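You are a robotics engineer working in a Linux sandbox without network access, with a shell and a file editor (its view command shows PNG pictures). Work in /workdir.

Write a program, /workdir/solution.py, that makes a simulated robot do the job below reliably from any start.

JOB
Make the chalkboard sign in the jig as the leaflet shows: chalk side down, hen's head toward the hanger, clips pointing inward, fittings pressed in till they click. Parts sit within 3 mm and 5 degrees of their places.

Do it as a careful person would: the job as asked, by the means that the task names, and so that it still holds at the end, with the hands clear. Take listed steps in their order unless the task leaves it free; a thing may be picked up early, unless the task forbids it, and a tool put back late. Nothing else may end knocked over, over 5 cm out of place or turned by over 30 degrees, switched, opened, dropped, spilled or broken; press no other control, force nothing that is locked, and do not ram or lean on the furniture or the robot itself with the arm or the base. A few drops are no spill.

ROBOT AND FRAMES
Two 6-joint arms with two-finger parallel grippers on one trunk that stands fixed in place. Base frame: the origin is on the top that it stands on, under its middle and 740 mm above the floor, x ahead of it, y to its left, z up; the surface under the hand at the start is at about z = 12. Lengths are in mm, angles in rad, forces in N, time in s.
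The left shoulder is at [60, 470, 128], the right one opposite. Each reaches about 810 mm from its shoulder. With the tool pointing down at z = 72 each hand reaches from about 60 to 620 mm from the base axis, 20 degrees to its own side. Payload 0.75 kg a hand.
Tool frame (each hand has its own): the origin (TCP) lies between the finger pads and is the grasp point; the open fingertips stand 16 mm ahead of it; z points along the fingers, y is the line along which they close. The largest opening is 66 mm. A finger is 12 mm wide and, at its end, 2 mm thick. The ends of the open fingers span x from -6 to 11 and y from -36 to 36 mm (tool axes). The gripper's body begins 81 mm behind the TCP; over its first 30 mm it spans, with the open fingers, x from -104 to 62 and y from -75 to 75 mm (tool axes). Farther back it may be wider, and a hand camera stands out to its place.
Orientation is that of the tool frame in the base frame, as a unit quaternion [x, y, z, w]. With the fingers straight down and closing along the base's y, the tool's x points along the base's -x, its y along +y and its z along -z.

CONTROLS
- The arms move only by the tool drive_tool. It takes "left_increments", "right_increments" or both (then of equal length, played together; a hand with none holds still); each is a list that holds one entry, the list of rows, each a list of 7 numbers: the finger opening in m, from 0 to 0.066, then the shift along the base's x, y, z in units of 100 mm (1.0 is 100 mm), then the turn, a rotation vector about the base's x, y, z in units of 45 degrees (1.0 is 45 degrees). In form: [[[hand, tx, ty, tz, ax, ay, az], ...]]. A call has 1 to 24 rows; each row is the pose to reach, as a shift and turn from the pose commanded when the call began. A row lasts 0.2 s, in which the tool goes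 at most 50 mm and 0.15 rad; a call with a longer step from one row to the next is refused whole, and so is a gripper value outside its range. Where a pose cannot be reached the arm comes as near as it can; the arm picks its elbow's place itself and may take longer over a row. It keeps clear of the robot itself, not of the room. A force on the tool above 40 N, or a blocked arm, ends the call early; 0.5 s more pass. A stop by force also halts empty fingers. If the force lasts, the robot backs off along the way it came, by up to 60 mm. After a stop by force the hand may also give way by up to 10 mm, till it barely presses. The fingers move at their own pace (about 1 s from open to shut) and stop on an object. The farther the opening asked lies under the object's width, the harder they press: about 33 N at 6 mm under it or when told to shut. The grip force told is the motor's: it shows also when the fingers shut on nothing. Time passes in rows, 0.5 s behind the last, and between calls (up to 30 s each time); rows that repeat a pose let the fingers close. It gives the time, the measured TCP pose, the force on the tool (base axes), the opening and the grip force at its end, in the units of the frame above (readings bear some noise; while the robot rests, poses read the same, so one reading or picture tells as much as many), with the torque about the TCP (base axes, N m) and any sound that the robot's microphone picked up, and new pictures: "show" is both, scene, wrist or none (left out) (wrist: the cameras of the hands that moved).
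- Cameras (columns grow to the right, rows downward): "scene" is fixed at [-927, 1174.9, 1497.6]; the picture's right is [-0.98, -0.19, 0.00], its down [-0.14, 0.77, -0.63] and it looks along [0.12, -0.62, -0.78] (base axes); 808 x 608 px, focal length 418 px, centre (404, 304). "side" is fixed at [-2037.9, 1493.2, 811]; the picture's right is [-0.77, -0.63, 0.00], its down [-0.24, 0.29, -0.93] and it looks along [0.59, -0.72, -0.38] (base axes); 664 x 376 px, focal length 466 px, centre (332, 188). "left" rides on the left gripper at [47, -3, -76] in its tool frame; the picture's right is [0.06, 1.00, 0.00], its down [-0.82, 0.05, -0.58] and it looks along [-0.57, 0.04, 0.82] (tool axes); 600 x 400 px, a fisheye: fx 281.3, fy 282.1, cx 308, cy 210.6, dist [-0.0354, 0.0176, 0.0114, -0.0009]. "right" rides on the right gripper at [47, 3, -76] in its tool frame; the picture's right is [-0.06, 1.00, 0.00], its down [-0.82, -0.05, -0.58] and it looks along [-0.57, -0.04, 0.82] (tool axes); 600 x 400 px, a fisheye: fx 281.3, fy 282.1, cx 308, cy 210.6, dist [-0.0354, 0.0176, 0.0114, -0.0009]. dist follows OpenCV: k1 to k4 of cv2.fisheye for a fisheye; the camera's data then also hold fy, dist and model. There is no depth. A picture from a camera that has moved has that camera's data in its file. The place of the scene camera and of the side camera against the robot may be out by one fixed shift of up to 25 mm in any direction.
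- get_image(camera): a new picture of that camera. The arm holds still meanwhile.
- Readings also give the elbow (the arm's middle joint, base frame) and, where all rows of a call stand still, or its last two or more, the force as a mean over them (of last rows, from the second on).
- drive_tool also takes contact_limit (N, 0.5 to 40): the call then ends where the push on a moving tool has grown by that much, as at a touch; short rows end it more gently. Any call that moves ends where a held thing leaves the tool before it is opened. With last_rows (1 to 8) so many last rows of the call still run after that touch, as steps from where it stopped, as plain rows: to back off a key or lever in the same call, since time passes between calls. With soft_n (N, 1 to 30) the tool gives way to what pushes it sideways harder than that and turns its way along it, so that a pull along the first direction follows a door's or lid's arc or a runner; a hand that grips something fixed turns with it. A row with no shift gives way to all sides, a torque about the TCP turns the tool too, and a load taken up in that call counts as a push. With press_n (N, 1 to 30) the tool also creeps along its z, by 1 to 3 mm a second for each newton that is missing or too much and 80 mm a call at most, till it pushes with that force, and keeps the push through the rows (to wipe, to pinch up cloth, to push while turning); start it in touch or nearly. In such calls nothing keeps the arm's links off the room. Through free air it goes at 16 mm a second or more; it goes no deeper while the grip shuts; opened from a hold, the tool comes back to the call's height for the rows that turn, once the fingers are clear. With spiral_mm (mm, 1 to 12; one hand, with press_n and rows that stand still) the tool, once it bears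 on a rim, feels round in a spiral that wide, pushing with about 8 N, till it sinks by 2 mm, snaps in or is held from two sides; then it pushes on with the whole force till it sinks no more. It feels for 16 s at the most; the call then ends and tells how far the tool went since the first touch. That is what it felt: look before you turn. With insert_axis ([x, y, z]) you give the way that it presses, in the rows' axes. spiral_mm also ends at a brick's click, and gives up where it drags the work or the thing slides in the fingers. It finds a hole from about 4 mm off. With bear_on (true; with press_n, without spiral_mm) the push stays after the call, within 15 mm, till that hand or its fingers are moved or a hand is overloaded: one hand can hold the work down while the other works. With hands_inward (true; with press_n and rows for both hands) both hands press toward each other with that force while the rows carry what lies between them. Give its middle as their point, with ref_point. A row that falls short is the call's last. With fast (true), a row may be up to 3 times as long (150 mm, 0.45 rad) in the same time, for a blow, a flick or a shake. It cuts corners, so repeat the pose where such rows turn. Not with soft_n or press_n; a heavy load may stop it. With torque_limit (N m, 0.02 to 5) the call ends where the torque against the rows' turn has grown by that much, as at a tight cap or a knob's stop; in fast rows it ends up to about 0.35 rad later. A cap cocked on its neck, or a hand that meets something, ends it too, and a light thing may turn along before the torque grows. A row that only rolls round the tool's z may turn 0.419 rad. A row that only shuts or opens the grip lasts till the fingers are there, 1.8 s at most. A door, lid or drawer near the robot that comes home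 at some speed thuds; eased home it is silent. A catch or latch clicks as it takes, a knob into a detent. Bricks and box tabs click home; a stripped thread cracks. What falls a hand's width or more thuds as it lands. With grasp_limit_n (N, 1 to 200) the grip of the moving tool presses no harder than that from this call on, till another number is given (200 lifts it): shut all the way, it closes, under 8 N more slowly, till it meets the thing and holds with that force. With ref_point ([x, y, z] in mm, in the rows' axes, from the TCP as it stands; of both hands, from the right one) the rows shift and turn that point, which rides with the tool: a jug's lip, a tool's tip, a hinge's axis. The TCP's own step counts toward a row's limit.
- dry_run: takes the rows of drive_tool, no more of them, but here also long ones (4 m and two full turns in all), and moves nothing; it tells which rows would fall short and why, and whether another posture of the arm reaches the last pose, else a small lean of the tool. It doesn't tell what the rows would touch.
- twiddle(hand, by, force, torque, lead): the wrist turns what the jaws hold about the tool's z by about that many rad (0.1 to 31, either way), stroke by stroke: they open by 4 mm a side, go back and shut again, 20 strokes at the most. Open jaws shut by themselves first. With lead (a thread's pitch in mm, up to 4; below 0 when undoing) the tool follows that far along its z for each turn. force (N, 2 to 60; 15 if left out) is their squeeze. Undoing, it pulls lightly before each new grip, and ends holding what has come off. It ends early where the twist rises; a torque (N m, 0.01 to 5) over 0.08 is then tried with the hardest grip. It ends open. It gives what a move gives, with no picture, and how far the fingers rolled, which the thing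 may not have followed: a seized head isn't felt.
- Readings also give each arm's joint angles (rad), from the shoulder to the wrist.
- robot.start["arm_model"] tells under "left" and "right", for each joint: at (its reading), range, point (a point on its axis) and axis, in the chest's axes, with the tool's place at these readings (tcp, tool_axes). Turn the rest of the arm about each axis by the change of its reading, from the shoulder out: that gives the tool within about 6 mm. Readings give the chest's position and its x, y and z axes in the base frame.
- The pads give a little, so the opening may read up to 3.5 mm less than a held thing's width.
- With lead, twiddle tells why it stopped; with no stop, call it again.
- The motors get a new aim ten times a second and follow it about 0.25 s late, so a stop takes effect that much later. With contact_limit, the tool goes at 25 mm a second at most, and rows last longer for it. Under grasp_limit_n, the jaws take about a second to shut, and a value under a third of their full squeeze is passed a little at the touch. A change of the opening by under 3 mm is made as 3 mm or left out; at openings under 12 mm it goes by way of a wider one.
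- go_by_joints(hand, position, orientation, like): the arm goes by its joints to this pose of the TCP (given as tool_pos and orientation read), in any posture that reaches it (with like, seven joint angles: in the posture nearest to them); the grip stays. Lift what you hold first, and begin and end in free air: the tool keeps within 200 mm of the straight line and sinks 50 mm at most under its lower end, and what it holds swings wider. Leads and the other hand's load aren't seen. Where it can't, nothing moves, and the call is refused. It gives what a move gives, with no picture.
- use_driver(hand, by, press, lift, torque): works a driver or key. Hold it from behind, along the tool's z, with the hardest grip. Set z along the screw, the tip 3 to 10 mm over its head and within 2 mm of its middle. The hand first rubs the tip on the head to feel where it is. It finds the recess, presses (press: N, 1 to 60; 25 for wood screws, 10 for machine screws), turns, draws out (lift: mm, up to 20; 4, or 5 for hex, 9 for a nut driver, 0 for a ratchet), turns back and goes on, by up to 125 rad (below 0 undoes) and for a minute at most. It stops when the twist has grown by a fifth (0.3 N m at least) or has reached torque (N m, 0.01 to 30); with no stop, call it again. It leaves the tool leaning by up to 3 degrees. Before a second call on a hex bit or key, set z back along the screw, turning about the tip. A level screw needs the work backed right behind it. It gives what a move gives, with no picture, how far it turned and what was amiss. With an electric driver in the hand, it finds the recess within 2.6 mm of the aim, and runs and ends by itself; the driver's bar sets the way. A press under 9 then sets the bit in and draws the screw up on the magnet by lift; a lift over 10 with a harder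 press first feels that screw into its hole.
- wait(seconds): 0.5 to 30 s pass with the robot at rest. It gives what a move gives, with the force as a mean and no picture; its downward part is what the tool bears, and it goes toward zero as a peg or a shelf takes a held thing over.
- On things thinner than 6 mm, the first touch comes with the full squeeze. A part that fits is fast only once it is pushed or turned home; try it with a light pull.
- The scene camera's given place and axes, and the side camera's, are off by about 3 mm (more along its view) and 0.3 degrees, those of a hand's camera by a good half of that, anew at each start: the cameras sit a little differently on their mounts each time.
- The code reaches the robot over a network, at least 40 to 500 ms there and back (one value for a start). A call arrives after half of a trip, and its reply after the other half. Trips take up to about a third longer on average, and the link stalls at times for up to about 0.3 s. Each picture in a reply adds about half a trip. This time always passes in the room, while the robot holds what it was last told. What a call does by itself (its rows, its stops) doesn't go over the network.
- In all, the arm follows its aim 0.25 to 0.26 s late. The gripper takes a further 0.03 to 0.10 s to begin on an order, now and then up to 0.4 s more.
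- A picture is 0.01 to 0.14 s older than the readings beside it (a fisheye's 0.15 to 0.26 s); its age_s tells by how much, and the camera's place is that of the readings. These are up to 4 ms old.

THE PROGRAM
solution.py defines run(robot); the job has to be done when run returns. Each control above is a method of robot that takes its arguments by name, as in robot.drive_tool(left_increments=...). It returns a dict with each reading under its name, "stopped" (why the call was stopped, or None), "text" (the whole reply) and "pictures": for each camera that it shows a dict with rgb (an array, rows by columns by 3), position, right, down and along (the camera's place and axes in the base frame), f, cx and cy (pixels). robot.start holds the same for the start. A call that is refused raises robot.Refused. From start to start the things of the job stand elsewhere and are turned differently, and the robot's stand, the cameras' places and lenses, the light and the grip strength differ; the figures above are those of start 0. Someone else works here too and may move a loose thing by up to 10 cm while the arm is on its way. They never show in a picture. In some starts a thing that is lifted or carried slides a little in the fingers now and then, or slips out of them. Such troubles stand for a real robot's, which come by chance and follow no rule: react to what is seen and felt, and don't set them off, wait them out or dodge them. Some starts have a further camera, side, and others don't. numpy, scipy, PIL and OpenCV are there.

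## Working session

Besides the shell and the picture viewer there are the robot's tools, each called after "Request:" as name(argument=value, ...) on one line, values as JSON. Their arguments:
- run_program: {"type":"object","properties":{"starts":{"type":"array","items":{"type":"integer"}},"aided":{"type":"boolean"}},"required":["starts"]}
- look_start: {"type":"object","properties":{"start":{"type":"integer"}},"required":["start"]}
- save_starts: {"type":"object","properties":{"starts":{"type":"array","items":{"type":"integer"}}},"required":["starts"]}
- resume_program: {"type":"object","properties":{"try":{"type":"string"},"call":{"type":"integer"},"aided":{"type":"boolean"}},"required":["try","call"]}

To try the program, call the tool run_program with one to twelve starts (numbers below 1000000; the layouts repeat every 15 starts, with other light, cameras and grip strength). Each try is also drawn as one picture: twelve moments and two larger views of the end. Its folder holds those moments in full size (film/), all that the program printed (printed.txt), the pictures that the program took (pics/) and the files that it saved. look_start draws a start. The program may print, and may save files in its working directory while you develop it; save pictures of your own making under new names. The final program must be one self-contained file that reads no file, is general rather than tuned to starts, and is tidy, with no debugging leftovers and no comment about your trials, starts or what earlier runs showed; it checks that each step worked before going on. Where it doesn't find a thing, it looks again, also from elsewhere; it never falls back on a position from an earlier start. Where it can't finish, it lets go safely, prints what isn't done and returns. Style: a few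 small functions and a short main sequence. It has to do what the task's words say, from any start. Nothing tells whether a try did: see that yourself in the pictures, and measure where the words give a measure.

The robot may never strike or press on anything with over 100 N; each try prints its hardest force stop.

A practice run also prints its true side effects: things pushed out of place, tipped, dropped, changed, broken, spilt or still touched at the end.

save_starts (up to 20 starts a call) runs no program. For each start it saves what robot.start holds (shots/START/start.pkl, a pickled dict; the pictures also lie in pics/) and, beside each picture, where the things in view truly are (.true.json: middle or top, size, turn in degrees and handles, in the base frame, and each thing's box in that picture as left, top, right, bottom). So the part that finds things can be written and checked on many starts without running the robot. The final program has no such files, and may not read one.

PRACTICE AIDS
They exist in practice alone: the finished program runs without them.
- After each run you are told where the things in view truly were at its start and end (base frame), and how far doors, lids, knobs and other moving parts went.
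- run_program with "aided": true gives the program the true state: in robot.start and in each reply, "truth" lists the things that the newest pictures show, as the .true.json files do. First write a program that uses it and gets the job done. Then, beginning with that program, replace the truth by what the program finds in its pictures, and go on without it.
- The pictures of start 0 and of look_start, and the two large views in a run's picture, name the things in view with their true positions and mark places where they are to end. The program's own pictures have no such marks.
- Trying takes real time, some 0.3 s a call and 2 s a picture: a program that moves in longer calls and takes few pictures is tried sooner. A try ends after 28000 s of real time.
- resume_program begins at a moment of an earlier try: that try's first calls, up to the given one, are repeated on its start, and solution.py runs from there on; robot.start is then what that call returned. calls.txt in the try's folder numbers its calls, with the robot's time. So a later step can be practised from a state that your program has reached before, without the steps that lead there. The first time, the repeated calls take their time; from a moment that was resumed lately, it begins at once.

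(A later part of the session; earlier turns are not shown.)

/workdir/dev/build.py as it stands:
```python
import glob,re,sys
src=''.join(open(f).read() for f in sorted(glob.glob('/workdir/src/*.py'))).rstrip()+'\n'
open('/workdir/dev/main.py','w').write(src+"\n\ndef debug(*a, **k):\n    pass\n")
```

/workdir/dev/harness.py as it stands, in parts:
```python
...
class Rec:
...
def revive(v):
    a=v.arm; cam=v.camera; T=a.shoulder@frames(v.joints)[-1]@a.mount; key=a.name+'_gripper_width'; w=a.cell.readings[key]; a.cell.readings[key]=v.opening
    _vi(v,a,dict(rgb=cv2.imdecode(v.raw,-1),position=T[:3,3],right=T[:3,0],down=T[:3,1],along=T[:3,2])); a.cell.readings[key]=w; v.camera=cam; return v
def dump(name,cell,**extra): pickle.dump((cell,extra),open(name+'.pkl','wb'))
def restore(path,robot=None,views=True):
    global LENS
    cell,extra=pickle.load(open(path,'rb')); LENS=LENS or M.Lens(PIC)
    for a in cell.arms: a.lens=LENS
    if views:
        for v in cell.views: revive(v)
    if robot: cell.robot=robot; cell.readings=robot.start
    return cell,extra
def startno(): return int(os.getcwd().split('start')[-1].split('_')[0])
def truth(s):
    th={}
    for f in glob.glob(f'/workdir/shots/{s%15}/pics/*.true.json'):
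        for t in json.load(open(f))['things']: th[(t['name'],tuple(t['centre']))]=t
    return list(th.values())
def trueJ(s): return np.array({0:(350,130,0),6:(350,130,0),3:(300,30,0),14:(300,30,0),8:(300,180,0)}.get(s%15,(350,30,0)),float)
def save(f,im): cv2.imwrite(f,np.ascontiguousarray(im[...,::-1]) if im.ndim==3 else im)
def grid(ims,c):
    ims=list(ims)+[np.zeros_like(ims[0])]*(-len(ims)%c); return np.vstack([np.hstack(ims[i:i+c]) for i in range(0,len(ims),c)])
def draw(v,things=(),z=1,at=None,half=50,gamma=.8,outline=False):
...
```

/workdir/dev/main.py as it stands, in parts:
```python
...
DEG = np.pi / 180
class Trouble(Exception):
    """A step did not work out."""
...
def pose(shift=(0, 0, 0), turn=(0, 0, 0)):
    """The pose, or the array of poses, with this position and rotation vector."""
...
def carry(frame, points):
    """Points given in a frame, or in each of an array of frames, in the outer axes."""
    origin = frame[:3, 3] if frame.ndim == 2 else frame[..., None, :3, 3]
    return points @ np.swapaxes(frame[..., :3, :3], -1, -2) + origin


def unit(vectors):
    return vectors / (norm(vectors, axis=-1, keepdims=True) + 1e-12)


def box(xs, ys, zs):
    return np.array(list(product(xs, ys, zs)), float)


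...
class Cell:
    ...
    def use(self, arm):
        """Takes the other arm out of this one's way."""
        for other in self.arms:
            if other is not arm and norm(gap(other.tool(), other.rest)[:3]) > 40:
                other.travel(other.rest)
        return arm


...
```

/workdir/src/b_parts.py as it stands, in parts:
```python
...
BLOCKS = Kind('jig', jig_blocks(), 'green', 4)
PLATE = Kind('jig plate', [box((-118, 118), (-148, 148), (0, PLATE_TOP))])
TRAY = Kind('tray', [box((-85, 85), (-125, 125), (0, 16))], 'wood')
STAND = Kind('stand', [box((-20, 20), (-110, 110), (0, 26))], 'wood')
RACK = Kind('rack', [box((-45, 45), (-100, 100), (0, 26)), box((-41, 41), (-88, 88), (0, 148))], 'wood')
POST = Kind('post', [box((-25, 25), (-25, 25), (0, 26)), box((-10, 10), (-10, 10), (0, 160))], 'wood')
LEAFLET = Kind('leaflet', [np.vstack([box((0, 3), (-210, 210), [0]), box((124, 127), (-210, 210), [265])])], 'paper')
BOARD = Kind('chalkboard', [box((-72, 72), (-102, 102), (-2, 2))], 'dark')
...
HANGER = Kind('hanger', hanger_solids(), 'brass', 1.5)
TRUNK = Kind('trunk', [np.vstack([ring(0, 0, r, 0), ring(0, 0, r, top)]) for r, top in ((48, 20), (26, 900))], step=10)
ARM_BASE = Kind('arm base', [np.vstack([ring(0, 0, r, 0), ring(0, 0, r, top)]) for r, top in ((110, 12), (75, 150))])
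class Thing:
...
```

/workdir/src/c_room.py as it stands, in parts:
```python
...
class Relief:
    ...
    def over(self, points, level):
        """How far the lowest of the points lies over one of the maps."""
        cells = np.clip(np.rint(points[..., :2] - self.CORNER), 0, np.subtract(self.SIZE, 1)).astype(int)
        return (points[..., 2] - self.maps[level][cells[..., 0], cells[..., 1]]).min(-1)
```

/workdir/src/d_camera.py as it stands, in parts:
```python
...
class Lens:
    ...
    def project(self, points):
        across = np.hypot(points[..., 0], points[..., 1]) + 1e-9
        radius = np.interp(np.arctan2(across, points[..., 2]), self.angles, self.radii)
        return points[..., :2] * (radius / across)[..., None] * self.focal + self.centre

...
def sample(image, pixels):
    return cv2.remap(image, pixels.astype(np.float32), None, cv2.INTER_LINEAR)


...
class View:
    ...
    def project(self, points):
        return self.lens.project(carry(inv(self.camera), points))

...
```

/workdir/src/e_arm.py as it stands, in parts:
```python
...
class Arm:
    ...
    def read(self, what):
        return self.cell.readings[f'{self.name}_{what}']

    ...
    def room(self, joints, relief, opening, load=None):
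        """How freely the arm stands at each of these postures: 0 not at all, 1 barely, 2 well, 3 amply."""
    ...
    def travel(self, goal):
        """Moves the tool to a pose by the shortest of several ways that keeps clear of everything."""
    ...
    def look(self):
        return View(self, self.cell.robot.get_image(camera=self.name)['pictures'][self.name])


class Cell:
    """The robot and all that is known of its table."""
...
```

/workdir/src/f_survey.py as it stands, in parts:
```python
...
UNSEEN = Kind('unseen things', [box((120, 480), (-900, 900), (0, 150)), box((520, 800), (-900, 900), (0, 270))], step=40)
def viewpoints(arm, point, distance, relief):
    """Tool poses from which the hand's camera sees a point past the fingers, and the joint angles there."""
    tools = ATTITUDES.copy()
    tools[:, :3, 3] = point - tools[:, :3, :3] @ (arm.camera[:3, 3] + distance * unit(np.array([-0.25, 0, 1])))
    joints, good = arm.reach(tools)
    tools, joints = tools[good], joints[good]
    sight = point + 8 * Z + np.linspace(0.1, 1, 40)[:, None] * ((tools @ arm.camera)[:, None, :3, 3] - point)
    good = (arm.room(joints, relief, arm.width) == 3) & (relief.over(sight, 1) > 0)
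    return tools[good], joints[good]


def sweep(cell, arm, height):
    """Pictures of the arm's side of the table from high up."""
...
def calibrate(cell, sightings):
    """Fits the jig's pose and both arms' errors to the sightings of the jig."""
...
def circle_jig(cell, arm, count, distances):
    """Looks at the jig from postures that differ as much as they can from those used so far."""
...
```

View /workdir/v/a.png

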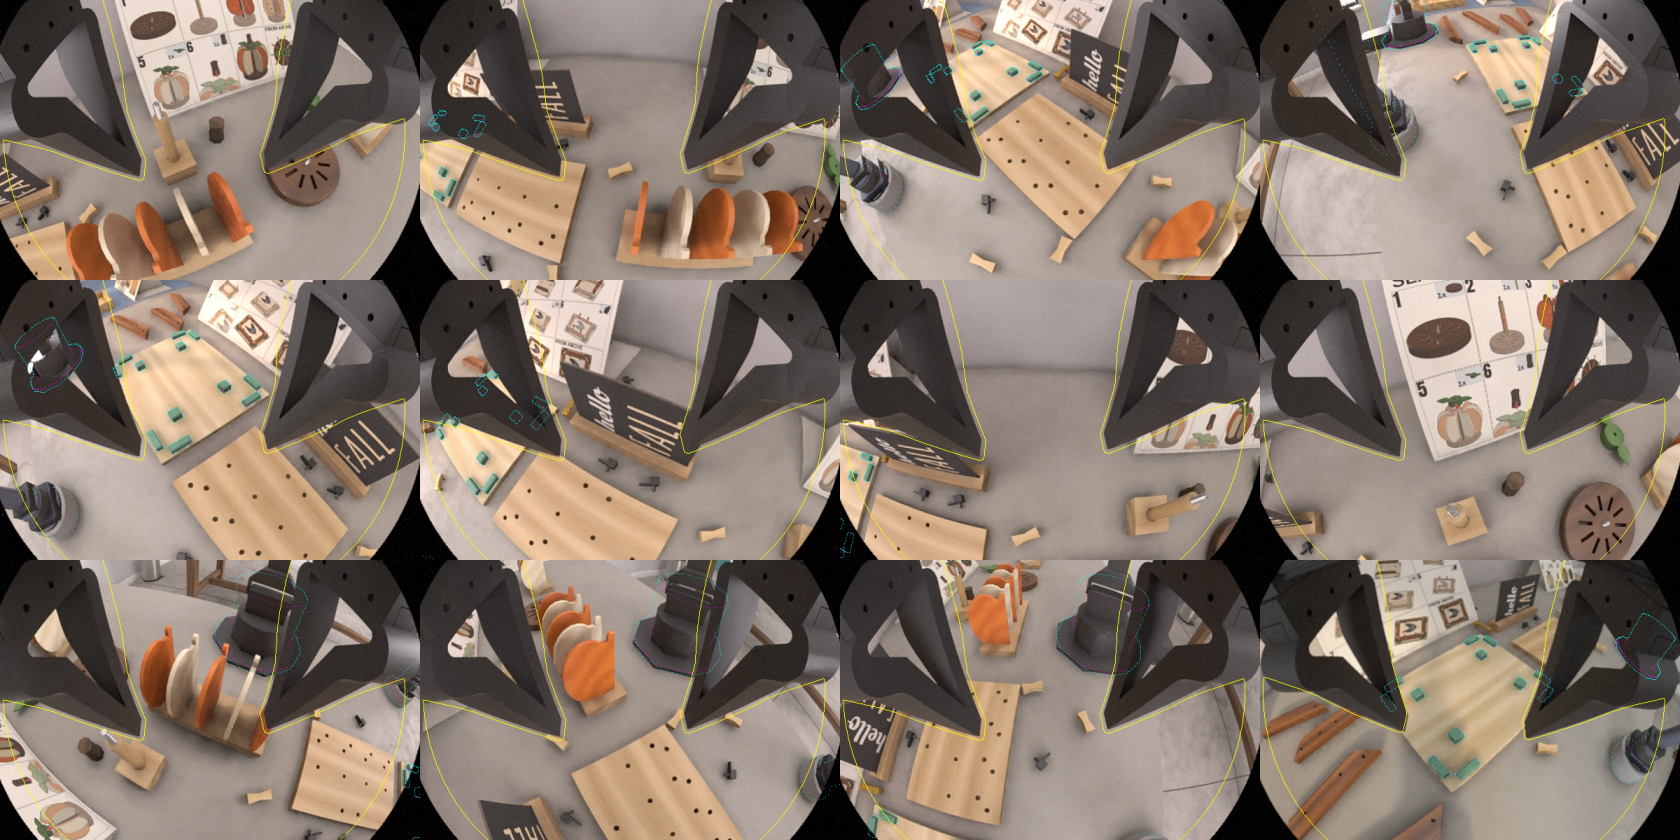

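```bash
cd /workdir && python3 - <<'E'
import re
p='src/f_survey.py'; s=open(p).read()
s=s.replace('''    tools, joints = tools[good], joints[good]
    sight = point + 8 * Z + np.linspace(0.1, 1, 40)[:, None] * ((tools @ arm.camera)[:, None, :3, 3] - point)
    good = (arm.room(joints, relief, arm.width) == 3) & (relief.over(sight, 1) > 0)
    return tools[good], joints[good]
''','''    good[good] = arm.room(joints[good], relief, arm.width) == 3
    return tools[good], joints[good]


def look_at(cell, point, earlier=(), near=140, arms=None):
    """A picture of a point from close by, and from another side than the earlier pictures."""
    relief, options = cell.relief(), []
    for arm, distance in product(arms or cell.arms, (near, near + 50, near + 120)):
        for tool, joints in zip(*viewpoints(arm, point, distance, relief)):
            sight = (tool @ arm.camera)[:3, 3] - point
            hidden = relief.over(point + 14 * Z + np.linspace(0.1, 1, 60)[:, None] * sight, 2) < 0
            apart = min([norm(unit(sight) - unit(view.camera[:3, 3] - point)) for view in earlier] + [0.75])
            effort = 0.08 * norm(joints - arm.joints) + 0.3 * any(view.arm is not arm for view in earlier)
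            options.append((apart + 0.5 * unit(sight)[2] - distance / 250 - effort - hidden, arm, tool))
    if not options:
        raise Trouble('no camera gets near enough')
    _, arm, tool = max(options, key=lambda option: option[0])
    cell.use(arm).travel(tool)
    return arm.look()
''')
open(p,'w').write(s)
p='src/b_parts.py'; s=open(p).read()
s=s.replace("((48, 20), (26, 900))","((48, 70), (30, 900))")
open(p,'w').write(s)
E
cat >> dev/harness.py <<'E'
def furnish(cell,s):
    J=cell.jig; W=J@inv(pose(trueJ(s))); L=[t for t in truth(s) if t['name']=='leaflet' and abs(t['centre'][1])<400]
    cell.things=cell.things[:3]+[Thing(PLATE,J),Thing(BLOCKS,J),Thing(TRAY,J@pose((-40,-315,0))),Thing(STAND,J@pose((125,-315,0))),Thing(BOARD,J@pose((125,-315,78),Y*np.pi/2)),Thing(RACK,J@pose((-45,-625,0))),Thing(POST,J@pose((75,-680,0)))]
    if L: cell.things.append(Thing(LEAFLET,W@pose((*L[0]['centre'][:2],0),Z*(L[0]['yaw']+90)*DEG)@pose(-96.5*X)))
    else: cell.things+=[Thing(LEAFLET,J@pose((150,y,0))) for y in(-100,55)]
    cell.things+=[Thing(LEAFLET,J@pose((120,y,0))) for y in(-800,785)]
    return W
E
cat > solution.py <<'E'
import sys; sys.path.insert(0,'/workdir/dev')
from harness import *
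def run(robot):
    r=Rec(robot); cell=Cell(r); s=startno(); D=r.debug
    unseen=Thing(UNSEEN,pose()); cell.things.append(unseen)
    for arm in cell.arms: sweep(cell,arm,235)
    S=[x for x in map(sight_jig,cell.views) if x]; calibrate(cell,S)
    for arm in cell.arms[::-1]: S+=[x for x in map(sight_jig,circle_jig(cell,arm,5,(290,340))) if x]
    calibrate(cell,S); dump('b',cell); D('calibrated')
    W=furnish(cell,s); close=[]
    for t in sorted(truth(s),key=lambda t:-t['centre'][1]):
        rail='rail' in t['name']
        if rail or t['name'].split()[-1] in('joiner','clip','hanger'):
            V=[]
            try:
                for k in range(1 if rail else 3): V.append(look_at(cell,carry(W,np.array(t['centre'])),V,230 if rail else 140))
            except Trouble as e: print(t['name'],e)
            close.append((t,V))
    dump('c',cell,close=close)
    print('done',time.time()-r.t0,time.process_time())
E
python3 dev/build.py; cat > dev/t7.py <<'E'
from harness import *
ims=[]
for s,ks in((0,(1,2,5,6,13,16)),(3,(5,6,16))):
    cell,_=restore(f'runs/007_start{s}/a.pkl')
    S=[x for x in map(sight_jig,cell.views) if x]; calibrate(cell,S); furnish(cell,s)
    for k in ks: ims.append(cv2.resize(draw(cell.views[k],cell.things),None,fx=.9,fy=.9,interpolation=cv2.INTER_AREA)[::-1,::-1])
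save('v/a.png',grid(ims,3))
E
python3 dev/t7.py
```

```text
(no output)
```

View /workdir/v/a.png

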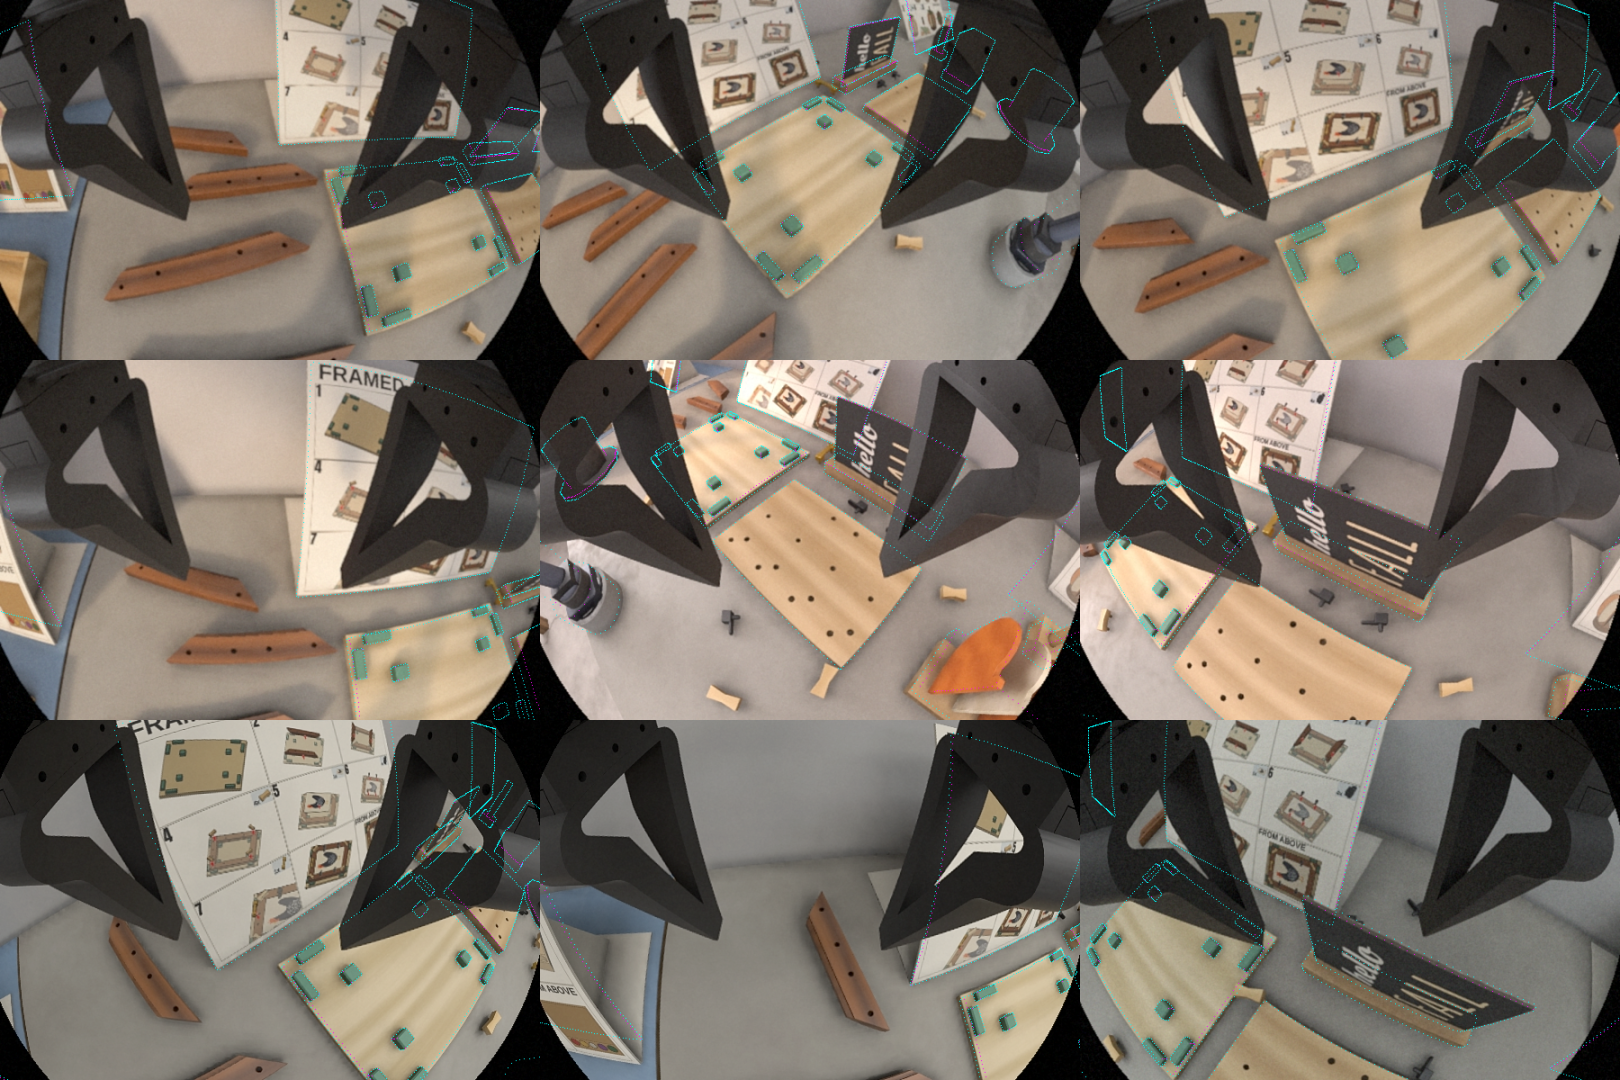

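Request:
run_program(starts=[1,2,3,4,5,6,7,8,9,11,12,14])

```text
start 1: the program ran to its end; ended at 320 s after 136 calls; force stops 0; side effects: none; picture: runs/008_start1/film.png
truly, at the start (base frame, mm): long rail middle [172.0, 251.0, 11.0], turned 88.0 degrees; short rail middle [257.0, 324.0, 11.0], turned -102.0 degrees; long rail middle [401.0, 362.0, 11.0], turned -92.0 degrees; hanger rail middle [481.0, 297.0, 11.0], turned 94.0 degrees; hen chalkboard middle [475.0, -285.0, 78.0], turned -90.0 degrees; bow tie joiner middle [429.0, -226.0, 11.0], turned -67.0 degrees; bow tie joiner middle [433.0, -449.0, 11.0], turned 129.0 degrees; bow tie joiner middle [184.0, -20.0, 11.0], turned -64.0 degrees; bow tie joiner middle [599.0, -338.0, 11.0], turned -136.0 degrees; retaining clip middle [276.0, -463.0, 7.0], turned -176.0 degrees; retaining clip middle [108.0, -235.0, 7.0], turned 66.0 degrees; retaining clip middle [631.0, -239.0, 7.0], turned -141.0 degrees; retaining clip middle [109.0, -174.0, 7.0], turned 100.0 degrees; picture hanger middle [420.0, -304.0, 13.0], turned -16.0 degrees; orange pumpkin slat middle [305.0, -513.0, 78.0], turned 0.0 degrees; cream pumpkin slat middle [305.0, -554.0, 78.0], turned 0.0 degrees
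truly, at the end (base frame, mm): long rail middle [172.0, 251.0, 11.0], turned 88.0 degrees; short rail middle [257.0, 324.0, 11.0], turned -102.0 degrees; long rail middle [401.0, 362.0, 11.0], turned -92.0 degrees; hanger rail middle [481.0, 297.0, 11.0], turned 94.0 degrees; hen chalkboard middle [475.0, -285.0, 78.0], turned -90.0 degrees; bow tie joiner middle [429.0, -226.0, 11.0], turned -67.0 degrees; bow tie joiner middle [433.0, -449.0, 11.0], turned 129.0 degrees; bow tie joiner middle [184.0, -20.0, 11.0], turned -64.0 degrees; bow tie joiner middle [599.0, -338.0, 11.0], turned -136.0 degrees; retaining clip middle [276.0, -463.0, 7.0], turned -176.0 degrees; retaining clip middle [108.0, -235.0, 7.0], turned 66.0 degrees; retaining clip middle [631.0, -239.0, 7.0], turned -141.0 degrees; retaining clip middle [109.0, -174.0, 7.0], turned 100.0 degrees; picture hanger middle [420.0, -304.0, 13.0], turned -16.0 degrees; orange pumpkin slat middle [305.0, -513.0, 78.0], turned 0.0 degrees; cream pumpkin slat middle [305.0, -554.0, 78.0], turned 0.0 degrees
retaining clip no camera gets near enough
done 974.803736448288 56.010185249

start 2: the simulator could not run this start; take another

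start 3: the program ran to its end; ended at 363 s after 147 calls; force stops 0; side effects: none; picture: runs/008_start3/film.png
truly, at the start (base frame, mm): long rail middle [46.0, 234.0, 11.0], turned 57.0 degrees; short rail middle [237.0, 401.0, 11.0], turned 86.0 degrees; long rail middle [331.0, 379.0, 11.0], turned -89.0 degrees; hanger rail middle [507.0, 340.0, 11.0], turned 12.0 degrees; hen chalkboard middle [425.0, -285.0, 78.0], turned -90.0 degrees; bow tie joiner middle [340.0, -142.0, 15.0], turned -114.0 degrees; bow tie joiner middle [90.0, -300.0, 11.0], turned 42.0 degrees; bow tie joiner middle [472.0, -324.0, 11.0], turned -29.0 degrees; bow tie joiner middle [132.0, -20.0, 11.0], turned -140.0 degrees; retaining clip middle [562.0, -263.0, 7.0], turned -76.0 degrees; retaining clip middle [366.0, -365.0, 7.0], turned -156.0 degrees; retaining clip middle [490.0, -202.0, 7.0], turned 81.0 degrees; retaining clip middle [155.0, -350.0, 7.0], turned 76.0 degrees; picture hanger middle [64.0, -208.0, 11.0], turned -39.0 degrees; leaflet middle [566.0, 44.0, 133.0], turned -87.0 degrees; orange pumpkin slat middle [255.0, -520.0, 78.0], turned 0.0 degrees
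truly, at the end (base frame, mm): long rail middle [46.0, 234.0, 11.0], turned 57.0 degrees; short rail middle [237.0, 401.0, 11.0], turned 86.0 degrees; long rail middle [331.0, 379.0, 11.0], turned -89.0 degrees; hanger rail middle [507.0, 340.0, 11.0], turned 12.0 degrees; hen chalkboard middle [425.0, -285.0, 78.0], turned -90.0 degrees; bow tie joiner middle [340.0, -142.0, 15.0], turned -114.0 degrees; bow tie joiner middle [90.0, -300.0, 11.0], turned 42.0 degrees; bow tie joiner middle [472.0, -324.0, 11.0], turned -29.0 degrees; bow tie joiner middle [132.0, -20.0, 11.0], turned -140.0 degrees; retaining clip middle [562.0, -263.0, 7.0], turned -76.0 degrees; retaining clip middle [366.0, -365.0, 7.0], turned -156.0 degrees; retaining clip middle [541.0, -240.0, 7.0], turned 71.0 degrees; retaining clip middle [155.0, -350.0, 7.0], turned 76.0 degrees; picture hanger middle [64.0, -208.0, 11.0], turned -39.0 degrees; orange pumpkin slat middle [255.0, -520.0, 78.0], turned 0.0 degrees; cream pumpkin slat middle [255.0, -554.0, 78.0], turned 0.0 degrees
done 1000.1763341426849 58.903781716

start 4: the program ran to its end; ended at 352 s after 144 calls; force stops 0; side effects: none; picture: runs/008_start4/film.png
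truly, at the start (base frame, mm): long rail middle [276.0, 380.0, 11.0], turned 103.0 degrees; short rail middle [77.0, 228.0, 11.0], turned 133.0 degrees; long rail middle [399.0, 380.0, 11.0], turned -90.0 degrees; hanger rail middle [528.0, 387.0, 11.0], turned -67.0 degrees; hen chalkboard middle [475.0, -285.0, 78.0], turned -90.0 degrees; bow tie joiner middle [183.0, -161.0, 11.0], turned 100.0 degrees; bow tie joiner middle [92.0, -86.0, 11.0], turned -69.0 degrees; bow tie joiner middle [407.0, -135.0, 11.0], turned -56.0 degrees; bow tie joiner middle [81.0, -209.0, 11.0], turned -174.0 degrees; retaining clip middle [345.0, -132.0, 7.0], turned -123.0 degrees; retaining clip middle [542.0, -338.0, 7.0], turned 11.0 degrees; retaining clip middle [665.0, -217.0, 7.0], turned -92.0 degrees; retaining clip middle [100.0, -271.0, 7.0], turned 20.0 degrees; picture hanger middle [111.0, -11.0, 11.0], turned -137.0 degrees; leaflet middle [615.0, 43.0, 133.0], turned -90.0 degrees; orange pumpkin slat middle [305.0, -513.0, 78.0], turned 0.0 degrees
truly, at the end (base frame, mm): long rail middle [276.0, 380.0, 11.0], turned 103.0 degrees; short rail middle [77.0, 228.0, 11.0], turned 133.0 degrees; long rail middle [399.0, 380.0, 11.0], turned -90.0 degrees; hanger rail middle [528.0, 387.0, 11.0], turned -67.0 degrees; hen chalkboard middle [475.0, -285.0, 78.0], turned -90.0 degrees; bow tie joiner middle [183.0, -161.0, 11.0], turned 100.0 degrees; bow tie joiner middle [92.0, -86.0, 11.0], turned -69.0 degrees; bow tie joiner middle [407.0, -135.0, 11.0], turned -56.0 degrees; bow tie joiner middle [81.0, -209.0, 11.0], turned -174.0 degrees; retaining clip middle [345.0, -132.0, 7.0], turned -123.0 degrees; retaining clip middle [542.0, -338.0, 7.0],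 turned 11.0 degrees; retaining clip middle [665.0, -217.0, 7.0], turned -92.0 degrees; retaining clip middle [40.0, -291.0, 7.0], turned 29.0 degrees; picture hanger middle [111.0, -11.0, 11.0], turned -137.0 degrees; orange pumpkin slat middle [305.0, -513.0, 78.0], turned 0.0 degrees; threaded post middle [425.0, -650.0, 83.0], turned -90.0 degrees
done 991.7232866287231 58.289524277

start 5: the program ran to its end; ended at 349 s after 142 calls; force stops 0; side effects: none; picture: runs/008_start5/film.png
truly, at the start (base frame, mm): long rail middle [127.0, 269.0, 11.0], turned -137.0 degrees; short rail middle [306.0, 310.0, 11.0], turned -91.0 degrees; long rail middle [387.0, 356.0, 11.0], turned -95.0 degrees; hanger rail middle [509.0, 378.0, 11.0], turned -81.0 degrees; hen chalkboard middle [475.0, -285.0, 78.0], turned -90.0 degrees; bow tie joiner middle [502.0, 7.0, 9.0], turned -110.0 degrees; bow tie joiner middle [205.0, 62.0, 11.0], turned 154.0 degrees; bow tie joiner middle [551.0, -240.0, 11.0], turned 39.0 degrees; bow tie joiner middle [116.0, 10.0, 11.0], turned 73.0 degrees; retaining clip middle [179.0, -106.0, 7.0], turned 120.0 degrees; retaining clip middle [409.0, -461.0, 7.0], turned 97.0 degrees; retaining clip middle [444.0, -221.0, 8.0], turned -21.0 degrees; picture hanger middle [209.0, -425.0, 11.0], turned -12.0 degrees; threaded post middle [425.0, -650.0, 83.0], turned -90.0 degrees; orange pumpkin slat middle [305.0, -595.0, 78.0], turned 0.0 degrees; cream pumpkin slat middle [305.0, -636.0, 78.0], turned 0.0 degrees
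truly, at the end (base frame, mm): long rail middle [127.0, 269.0, 11.0], turned -137.0 degrees; short rail middle [306.0, 310.0, 11.0], turned -91.0 degrees; long rail middle [387.0, 356.0, 11.0], turned -95.0 degrees; hanger rail middle [509.0, 378.0, 11.0], turned -81.0 degrees; hen chalkboard middle [475.0, -285.0, 78.0], turned -90.0 degrees; bow tie joiner middle [502.0, 7.0, 9.0], turned -110.0 degrees; bow tie joiner middle [205.0, 62.0, 11.0], turned 154.0 degrees; bow tie joiner middle [551.0, -240.0, 11.0], turned 39.0 degrees; retaining clip middle [179.0, -106.0, 7.0], turned 120.0 degrees; retaining clip middle [409.0, -461.0, 7.0], turned 97.0 degrees; retaining clip middle [444.0, -221.0, 8.0], turned -21.0 degrees; retaining clip middle [124.0, -92.0, 7.0], turned -108.0 degrees; picture hanger middle [209.0, -425.0, 11.0], turned -12.0 degrees; orange pumpkin slat middle [305.0, -513.0, 78.0], turned 0.0 degrees; cream pumpkin slat middle [305.0, -554.0, 78.0], turned 0.0 degrees; threaded post middle [425.0, -650.0, 83.0], turned -90.0 degrees
done 992.2072656154633 57.177797739

start 6: the program did not end by itself; ended at 248 s after 117 calls; force stops 0; side effects: none; picture: runs/008_start6/film.png
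truly, at the start (base frame, mm): long rail middle [211.0, 491.0, 11.0], turned -96.0 degrees; short rail middle [300.0, 436.0, 11.0], turned -82.0 degrees; long rail middle [390.0, 439.0, 11.0], turned -88.0 degrees; hanger rail middle [570.0, 495.0, 11.0], turned 123.0 degrees; hen chalkboard middle [475.0, -185.0, 78.0], turned -90.0 degrees; bow tie joiner middle [119.0, 22.0, 11.0], turned -143.0 degrees; bow tie joiner middle [418.0, -223.0, 11.0], turned 0.0 degrees; bow tie joiner middle [424.0, -135.0, 11.0], turned 139.0 degrees; bow tie joiner middle [346.0, -330.0, 7.0], turned 115.0 degrees; retaining clip middle [64.0, -183.0, 7.0], turned -104.0 degrees; retaining clip middle [544.0, -100.0, 7.0], turned 108.0 degrees; retaining clip middle [112.0, -221.0, 7.0], turned 66.0 degrees; retaining clip middle [136.0, -324.0, 7.0], turned 132.0 degrees; picture hanger middle [608.0, -189.0, 11.0], turned 80.0 degrees; leaflet middle [599.0, 152.0, 133.0], turned -87.0 degrees; orange pumpkin slat middle [305.0, -413.0, 78.0], turned 0.0 degrees
truly, at the end (base frame, mm): long rail middle [211.0, 491.0, 11.0], turned -96.0 degrees; short rail middle [300.0, 436.0, 11.0], turned -82.0 degrees; long rail middle [390.0, 439.0, 11.0], turned -88.0 degrees; hanger rail middle [570.0, 495.0, 11.0], turned 123.0 degrees; hen chalkboard middle [475.0, -185.0, 78.0], turned -90.0 degrees; bow tie joiner middle [119.0, 22.0, 11.0], turned -143.0 degrees; bow tie joiner middle [418.0, -223.0, 11.0], turned 0.0 degrees; bow tie joiner middle [424.0, -135.0, 11.0], turned 139.0 degrees; bow tie joiner middle [346.0, -330.0, 7.0], turned 115.0 degrees; retaining clip middle [64.0, -183.0, 7.0], turned -104.0 degrees; retaining clip middle [544.0, -100.0, 7.0], turned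 108.0 degrees; retaining clip middle [112.0, -221.0, 7.0], turned 66.0 degrees; retaining clip middle [136.0, -324.0, 7.0], turned 132.0 degrees; picture hanger middle [608.0, -189.0, 11.0], turned 80.0 degrees; orange pumpkin slat middle [305.0, -413.0, 78.0], turned 0.0 degrees; leaflet middle [599.0, 152.0, 133.0], turned -87.0 degrees

start 7: the simulator could not run this start; take another

start 8: the program ran to its end; ended at 339 s after 143 calls; force stops 0; side effects: none; picture: runs/008_start8/film.png
truly, at the start (base frame, mm): long rail middle [205.0, 519.0, 11.0], turned -88.0 degrees; short rail middle [359.0, 516.0, 11.0], turned -98.0 degrees; long rail middle [511.0, 547.0, 11.0], turned -61.0 degrees; hanger rail middle [6.0, 249.0, 11.0], turned 66.0 degrees; hen chalkboard middle [425.0, -135.0, 78.0], turned -90.0 degrees; bow tie joiner middle [51.0, -115.0, 11.0], turned -102.0 degrees; bow tie joiner middle [154.0, 18.0, 11.0], turned -21.0 degrees; bow tie joiner middle [386.0, -25.0, 11.0], turned 86.0 degrees; bow tie joiner middle [64.0, -331.0, 11.0], turned -10.0 degrees; retaining clip middle [122.0, 175.0, 7.0], turned -95.0 degrees; retaining clip middle [87.0, 124.0, 7.0], turned 5.0 degrees; retaining clip middle [420.0, -296.0, 7.0], turned -169.0 degrees; retaining clip middle [380.0, -169.0, 7.0], turned 4.0 degrees; picture hanger middle [503.0, -247.0, 11.0], turned -145.0 degrees; threaded post middle [375.0, -500.0, 83.0], turned -90.0 degrees; orange pumpkin slat middle [256.0, -451.0, 78.0], turned 0.0 degrees
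truly, at the end (base frame, mm): long rail middle [205.0, 519.0, 11.0], turned -88.0 degrees; short rail middle [359.0, 516.0, 11.0], turned -98.0 degrees; long rail middle [511.0, 547.0, 11.0], turned -61.0 degrees; hanger rail middle [6.0, 249.0, 11.0], turned 66.0 degrees; hen chalkboard middle [425.0, -135.0, 78.0], turned -90.0 degrees; bow tie joiner middle [51.0, -115.0, 11.0], turned -102.0 degrees; bow tie joiner middle [154.0, 18.0, 11.0], turned -21.0 degrees; bow tie joiner middle [386.0, -25.0, 11.0], turned 86.0 degrees; bow tie joiner middle [64.0, -331.0, 11.0], turned -10.0 degrees; retaining clip middle [122.0, 175.0, 7.0], turned -95.0 degrees; retaining clip middle [87.0, 124.0, 7.0], turned 5.0 degrees; retaining clip middle [380.0, -169.0, 7.0], turned 4.0 degrees; orange pumpkin slat middle [255.0, -363.0, 78.0], turned 0.0 degrees; cream pumpkin slat middle [255.0, -404.0, 78.0], turned 0.0 degrees; orange pumpkin slat middle [256.0, -451.0, 78.0], turned 0.0 degrees; cream pumpkin slat middle [255.0, -486.0, 78.0], turned 0.0 degrees
done 991.8552379608154 58.044149009

start 9: the program ran to its end; ended at 353 s after 138 calls; force stops 0; side effects: none; picture: runs/008_start9/film.png
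truly, at the start (base frame, mm): long rail middle [59.0, 222.0, 11.0], turned 64.0 degrees; short rail middle [223.0, 301.0, 11.0], turned -110.0 degrees; long rail middle [387.0, 355.0, 11.0], turned -90.0 degrees; hanger rail middle [444.0, 305.0, 11.0], turned -91.0 degrees; hen chalkboard middle [475.0, -285.0, 78.0], turned -90.0 degrees; bow tie joiner middle [212.0, -141.0, 11.0], turned -53.0 degrees; bow tie joiner middle [118.0, -280.0, 11.0], turned 77.0 degrees; bow tie joiner middle [392.0, -427.0, 13.0], turned -138.0 degrees; bow tie joiner middle [191.0, -402.0, 11.0], turned -120.0 degrees; retaining clip middle [276.0, -141.0, 7.0], turned 160.0 degrees; retaining clip middle [455.0, -157.0, 12.0], turned -150.0 degrees; retaining clip middle [413.0, -275.0, 7.0], turned 147.0 degrees; picture hanger middle [270.0, -463.0, 11.0], turned -43.0 degrees; leaflet middle [593.0, 81.0, 133.0], turned -92.0 degrees; orange pumpkin slat middle [305.0, -513.0, 78.0], turned 0.0 degrees; cream pumpkin slat middle [305.0, -554.0, 78.0], turned 0.0 degrees
truly, at the end (base frame, mm): long rail middle [59.0, 222.0, 11.0], turned 64.0 degrees; short rail middle [223.0, 301.0, 11.0], turned -110.0 degrees; long rail middle [387.0, 355.0, 11.0], turned -90.0 degrees; hanger rail middle [444.0, 305.0, 11.0], turned -91.0 degrees; hen chalkboard middle [475.0, -285.0, 78.0], turned -90.0 degrees; bow tie joiner middle [212.0, -141.0, 11.0], turned -53.0 degrees; bow tie joiner middle [118.0, -280.0, 11.0], turned 77.0 degrees; bow tie joiner middle [392.0, -427.0, 13.0], turned -138.0 degrees; bow tie joiner middle [191.0, -402.0, 11.0], turned -120.0 degrees; retaining clip middle [32.0, -111.0, 7.0], turned 65.0 degrees; retaining clip middle [455.0, -157.0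, 12.0], turned -150.0 degrees; retaining clip middle [413.0, -275.0, 7.0], turned 147.0 degrees; picture hanger middle [270.0, -463.0, 11.0], turned -43.0 degrees; orange pumpkin slat middle [305.0, -513.0, 78.0], turned 0.0 degrees; cream pumpkin slat middle [305.0, -554.0, 78.0], turned 0.0 degrees; orange pumpkin slat middle [305.0, -595.0, 78.0], turned 0.0 degrees
done 1001.109147310257 57.490379061

start 11: the simulator could not run this start; take another

start 12: the program ran to its end; ended at 318 s after 142 calls; force stops 0; side effects: none; picture: runs/008_start12/film.png
truly, at the start (base frame, mm): long rail middle [117.0, 232.0, 11.0], turned -92.0 degrees; short rail middle [214.0, 306.0, 11.0], turned -84.0 degrees; long rail middle [385.0, 358.0, 11.0], turned -91.0 degrees; hanger rail middle [601.0, 358.0, 11.0], turned -142.0 degrees; hen chalkboard middle [475.0, -285.0, 78.0], turned -90.0 degrees; bow tie joiner middle [270.0, -444.0, 11.0], turned -130.0 degrees; bow tie joiner middle [424.0, -344.0, 11.0], turned 30.0 degrees; bow tie joiner middle [393.0, -503.0, 11.0], turned 107.0 degrees; bow tie joiner middle [342.0, -142.0, 15.0], turned -144.0 degrees; retaining clip middle [140.0, 46.0, 7.0], turned -126.0 degrees; retaining clip middle [523.0, -11.0, 7.0], turned -53.0 degrees; retaining clip middle [422.0, -267.0, 7.0], turned -88.0 degrees; retaining clip middle [560.0, -252.0, 7.0], turned 180.0 degrees; picture hanger middle [72.0, -225.0, 11.0], turned 110.0 degrees; leaflet middle [634.0, 30.0, 133.0], turned -90.0 degrees; orange pumpkin slat middle [305.0, -513.0, 78.0], turned 0.0 degrees
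truly, at the end (base frame, mm): long rail middle [117.0, 232.0, 11.0], turned -92.0 degrees; short rail middle [214.0, 306.0, 11.0], turned -84.0 degrees; long rail middle [385.0, 358.0, 11.0], turned -91.0 degrees; hanger rail middle [601.0, 358.0, 11.0], turned -142.0 degrees; hen chalkboard middle [475.0, -285.0, 78.0], turned -90.0 degrees; bow tie joiner middle [270.0, -444.0, 11.0], turned -130.0 degrees; bow tie joiner middle [424.0, -344.0, 11.0], turned 30.0 degrees; bow tie joiner middle [393.0, -503.0, 11.0], turned 107.0 degrees; bow tie joiner middle [342.0, -142.0, 15.0], turned -144.0 degrees; retaining clip middle [523.0, -11.0, 7.0], turned -53.0 degrees; retaining clip middle [422.0, -267.0, 7.0], turned -88.0 degrees; retaining clip middle [560.0, -252.0, 7.0], turned 180.0 degrees; picture hanger middle [72.0, -225.0, 11.0], turned 110.0 degrees; orange pumpkin slat middle [305.0, -513.0, 78.0], turned 0.0 degrees; cream pumpkin slat middle [305.0, -554.0, 78.0], turned 0.0 degrees; threaded post middle [425.0, -650.0, 83.0], turned -90.0 degrees
done 972.0738370418549 58.333802056

start 14: the simulator could not run this start; take another
```

```bash
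cd /workdir; cat /sys/fs/cgroup/memory.events /sys/fs/cgroup/memory.max /sys/fs/cgroup/memory.peak 2>/dev/null; for s in 2 6 7 11 14; do ls runs/008_start$s | tr '\n' ' '; echo; tail -2 runs/008_start$s/printed.txt; done; grep -h -v 'calibrate ' runs/008_start*/dbg.txt | cut -c1-250; grep -h 'calibrate ' runs/008_start*/dbg.txt | cut -c1-120
```

```text
b.pkl dbg.txt log.pkl pics printed.txt solution.py 
b.pkl calls.txt dbg.txt film film.png log.pkl pics printed.txt solution.py 
b.pkl dbg.txt log.pkl pics printed.txt solution.py 
b.pkl dbg.txt log.pkl pics printed.txt solution.py 
b.pkl dbg.txt log.pkl pics printed.txt solution.py 
[75 234s/5] calibrated
[77 249s/6] calibrated
[75 235s/5] calibrated
[77 253s/6] calibrated
[74 216s/5] calibrated
[75 238s/6] calibrated
[138 981s/58] NOTE right hand out of reach, approached as far as the arm can: row 3 (row 3: the arm would meet the robot's body; short by 4.0 mm and 0.105 rad)
[140 985s/58] NOTE right hand out of reach, approached as far as the arm can: row 1 (row 1: the arm would meet the robot's body; short by 1.0 mm and 0.087 rad)
[75 236s/6] calibrated
[75 235s/5] calibrated
[74 224s/6] calibrated
[75 224s/5] calibrated
[74 226s/5] calibrated
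[138 979s/58] NOTE right hand out of reach, approached as far as the arm can: row 15 (row 15: the arm would meet the robot's body; short by 3.0 mm and 0.0 rad)
[140 985s/58] NOTE right hand out of reach, approached as far as the arm can: row 4 (row 4: the arm would meet the robot's body; short by 8.0 mm and 0.122 rad)
[142 989s/58] NOTE right hand out of reach, approached as far as the arm can: row 1 (row 1: the arm would meet the robot's body; short by 6.0 mm and 0.087 rad)
[76 245s/5] calibrated
[48 142s/3] calibrate 9 0.40 [350.35  32.13   0.01] ([ 44.09  -4.09 -76.63] [ 47.56   0.96 -74.83]) [ 0.25 -0.04  0.    
[75 234s/5] calibrate 19 0.43 [350.54  32.22   0.01] ([ 44.29  -4.2  -76.49] [ 47.66   0.82 -74.78]) [ 0.2   0.32 -0.19 
[48 154s/3] calibrate 10 0.44 [347.94  31.7    0.  ] ([ 46.14  -3.8  -77.74] [ 47.69   1.56 -75.64]) [-0.38 -0.53 -0.1  
[77 249s/6] calibrate 20 0.54 [347.94  31.89   0.  ] ([ 46.29  -4.02 -77.59] [ 47.67   1.42 -75.65]) [-0.43 -0.49  0.11 
[48 142s/3] calibrate 9 0.57 [349.41  33.96   0.  ] ([ 45.26  -2.3  -72.06] [ 47.85   2.65 -77.95]) [ 0.06 -0.2  -0.3  -
[75 235s/5] calibrate 19 0.64 [349.89  33.39   0.  ] ([ 45.24  -2.47 -72.04] [ 48.02   2.32 -77.91]) [ 0.08  0.19 -0.23 
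[48 149s/4] calibrate 9 0.53 [309.45  26.26  -0.  ] ([ 43.91  -3.11 -72.45] [ 48.4    2.71 -78.21]) [ 0.35  0.21 -0.54 -
[77 253s/6] calibrate 19 0.63 [309.65  26.01  -0.  ] ([ 43.87  -3.23 -72.44] [ 48.38   2.45 -78.26]) [ 0.3   0.38  0.01 
[48 129s/3] calibrate 10 0.59 [350.02  33.7    0.  ] ([ 45.58  -0.44 -79.21] [ 46.48   2.89 -77.38]) [-0.3  -0.41 -0.28 
[74 216s/5] calibrate 20 0.64 [350.25  33.17   0.01] ([ 45.71  -0.59 -79.03] [ 46.56   2.78 -77.35]) [-0.36 -0.13 -0.73 
[48 138s/4] calibrate 11 0.41 [302.85  28.6   -0.  ] ([ 45.29  -3.82 -75.82] [ 47.55   2.91 -76.8 ]) [ 0.13  0.48 -0.42 
[75 238s/6] calibrate 21 0.49 [302.8   28.92  -0.  ] ([ 45.33  -3.68 -75.79] [ 47.52   2.78 -76.84]) [ 0.05  0.82 -0.06 
[48 143s/3] calibrate 9 0.46 [351.59  25.41  -0.01] ([ 48.26  -4.72 -77.22] [ 46.77   0.41 -75.44]) [-0.17  0.06 -0.33 -
[75 236s/5] calibrate 19 0.55 [351.91  26.02  -0.01] ([ 48.42  -4.64 -77.16] [ 46.67   0.49 -75.47]) [-0.2   0.51  0.1  
[48 142s/3] calibrate 10 0.42 [347.38  29.35  -0.  ] ([ 48.76  -3.63 -77.82] [ 47.34   2.52 -77.43]) [-0.34 -0.84 -0.04 
[75 235s/5] calibrate 20 0.53 [347.23  29.88  -0.  ] ([ 48.99  -3.82 -77.69] [ 47.32   2.56 -77.41]) [-0.42 -0.85  0.36 
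[48 134s/4] calibrate 11 0.42 [353.4  125.42  -0.01] ([ 45.61  -2.07 -77.58] [ 44.89   4.06 -76.71]) [ 0.08 -0.41 -0.55 
[74 224s/6] calibrate 21 0.66 [353.86 125.21  -0.01] ([ 45.76  -2.41 -77.52] [ 44.92   4.02 -76.63]) [ 0.1  -0.12 -0.43 
[48 137s/3] calibrate 12 0.43 [348.47  29.74   0.  ] ([ 46.82  -2.52 -76.9 ] [ 45.36   0.72 -73.34]) [ 0.29 -0.11 -0.33 
[75 224s/5] calibrate 22 0.63 [348.75  30.23   0.  ] ([ 46.99  -2.46 -76.82] [ 45.36   0.71 -73.33]) [ 0.26  0.26 -0.41 
[48 135s/3] calibrate 10 0.60 [301.72 184.37   0.01] ([ 46.77  -2.83 -78.14] [ 45.83   1.02 -76.56]) [-0.29 -0.07 -0.69 
[74 226s/5] calibrate 20 0.72 [301.41 184.14   0.01] ([ 46.74  -3.02 -78.11] [ 45.83   1.02 -76.56]) [-0.29 -0.16 -0.7  
[48 143s/3] calibrate 10 0.46 [349.98  29.83  -0.  ] ([ 43.84  -4.13 -74.77] [ 46.05   3.73 -76.39]) [ 0.26  0.47 -0.44 
[76 245s/5] calibrate 20 0.69 [349.91  29.78  -0.  ] ([ 43.68  -4.01 -74.84] [ 46.41   3.46 -76.23]) [ 0.21  0.94 -0.59 
```

```bash
cd /workdir && cat > dev/t8.py <<'E'
from harness import *
import matplotlib; matplotlib.use('Agg'); import matplotlib.pyplot as plt
fig,ax=plt.subplots(2,3,figsize=(16,9)); ims=[]
col=dict(joiner='orange',clip='k',hanger='g',rail='r')
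for s in(1,3,4,5,8,9,12):
    cell,ex=restore(f'runs/008_start{s}/c.pkl'); W=furnish(cell,s); ref={}
    def table(v):
        P=box(np.arange(20,760,8.),np.arange(-500,500,8.),[0]); R=cell.relief(); P=P[R.over(P[:,None]+8*Z,2)>0]
        u=v.project(P)[None]; ok=sample(v.free.astype(np.float32),u)[0]>.9; c=np.log(sample(v.rgb,u)[0][ok]+5); c=c[abs(c[:,0]-c[:,2])<.3]; return np.median(c,0)
    for a in cell.arms:
        T=np.array([table(v) for v in cell.views if v.arm is a]); ref[a.name]=np.median(T,0); print(s,a.name,np.exp(ref[a.name]).round(),'sd lum',T[:,1].std().round(2),'rg',(T[:,0]-T[:,1]).std().round(3),'gb',(T[:,1]-T[:,2]).std().round(3))
    def put(v,P,c):
        u=v.project(P)[None]; ok=sample(v.free.astype(np.float32),u)[0]>.9; x=np.log(sample(v.rgb,u)[0][ok]+5)-ref[v.arm.name]
        k=int(c in('b','m','c'))
        ax[k,0].plot(x[:,0]-x[:,1],x[:,1]-x[:,2],'.',c=c,ms=3); ax[k,1].plot(x[:,0]-x[:,2],x[:,1],'.',c=c,ms=3); ax[k,2].plot(x[:,0]-x[:,1],x[:,1],'.',c=c,ms=3)
    for t,V in ex['close']:
        for v in V:
            revive(v); k=t['name'].split()[-1]; c=carry(W,np.array(t['centre']))
            put(v,c+(0,0,0 if k=='clip' else 7)+np.random.randn(5,3)*1.5,col[k])
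            if k!='rail' and v is V[1]: ims.append(draw(v,at=c,z=1.1,half=68,gamma=1))
    for v in cell.views:
        put(v,carry(cell.jig,box((-30,30),(-50,50),[12])),'b'); put(v,carry(cell.jig,box((-70,0),(-250,-350),[16])),'m'); put(v,carry(cell.jig,box((-170,-200),(-200,-100,0),[0])),'c')
for a in ax.ravel(): a.grid()
plt.tight_layout(); plt.savefig('v/b.png',dpi=90); save('v/a.png',grid(ims,11))
E
python3 dev/t8.py
```

```text
Traceback (most recent call last):
  File "/workdir/dev/t8.py", line 2, in <module>
    import matplotlib; matplotlib.use('Agg'); import matplotlib.pyplot as plt
    ^^^^^^^^^^^^^^^^^
ModuleNotFoundError: No module named 'matplotlib'
```

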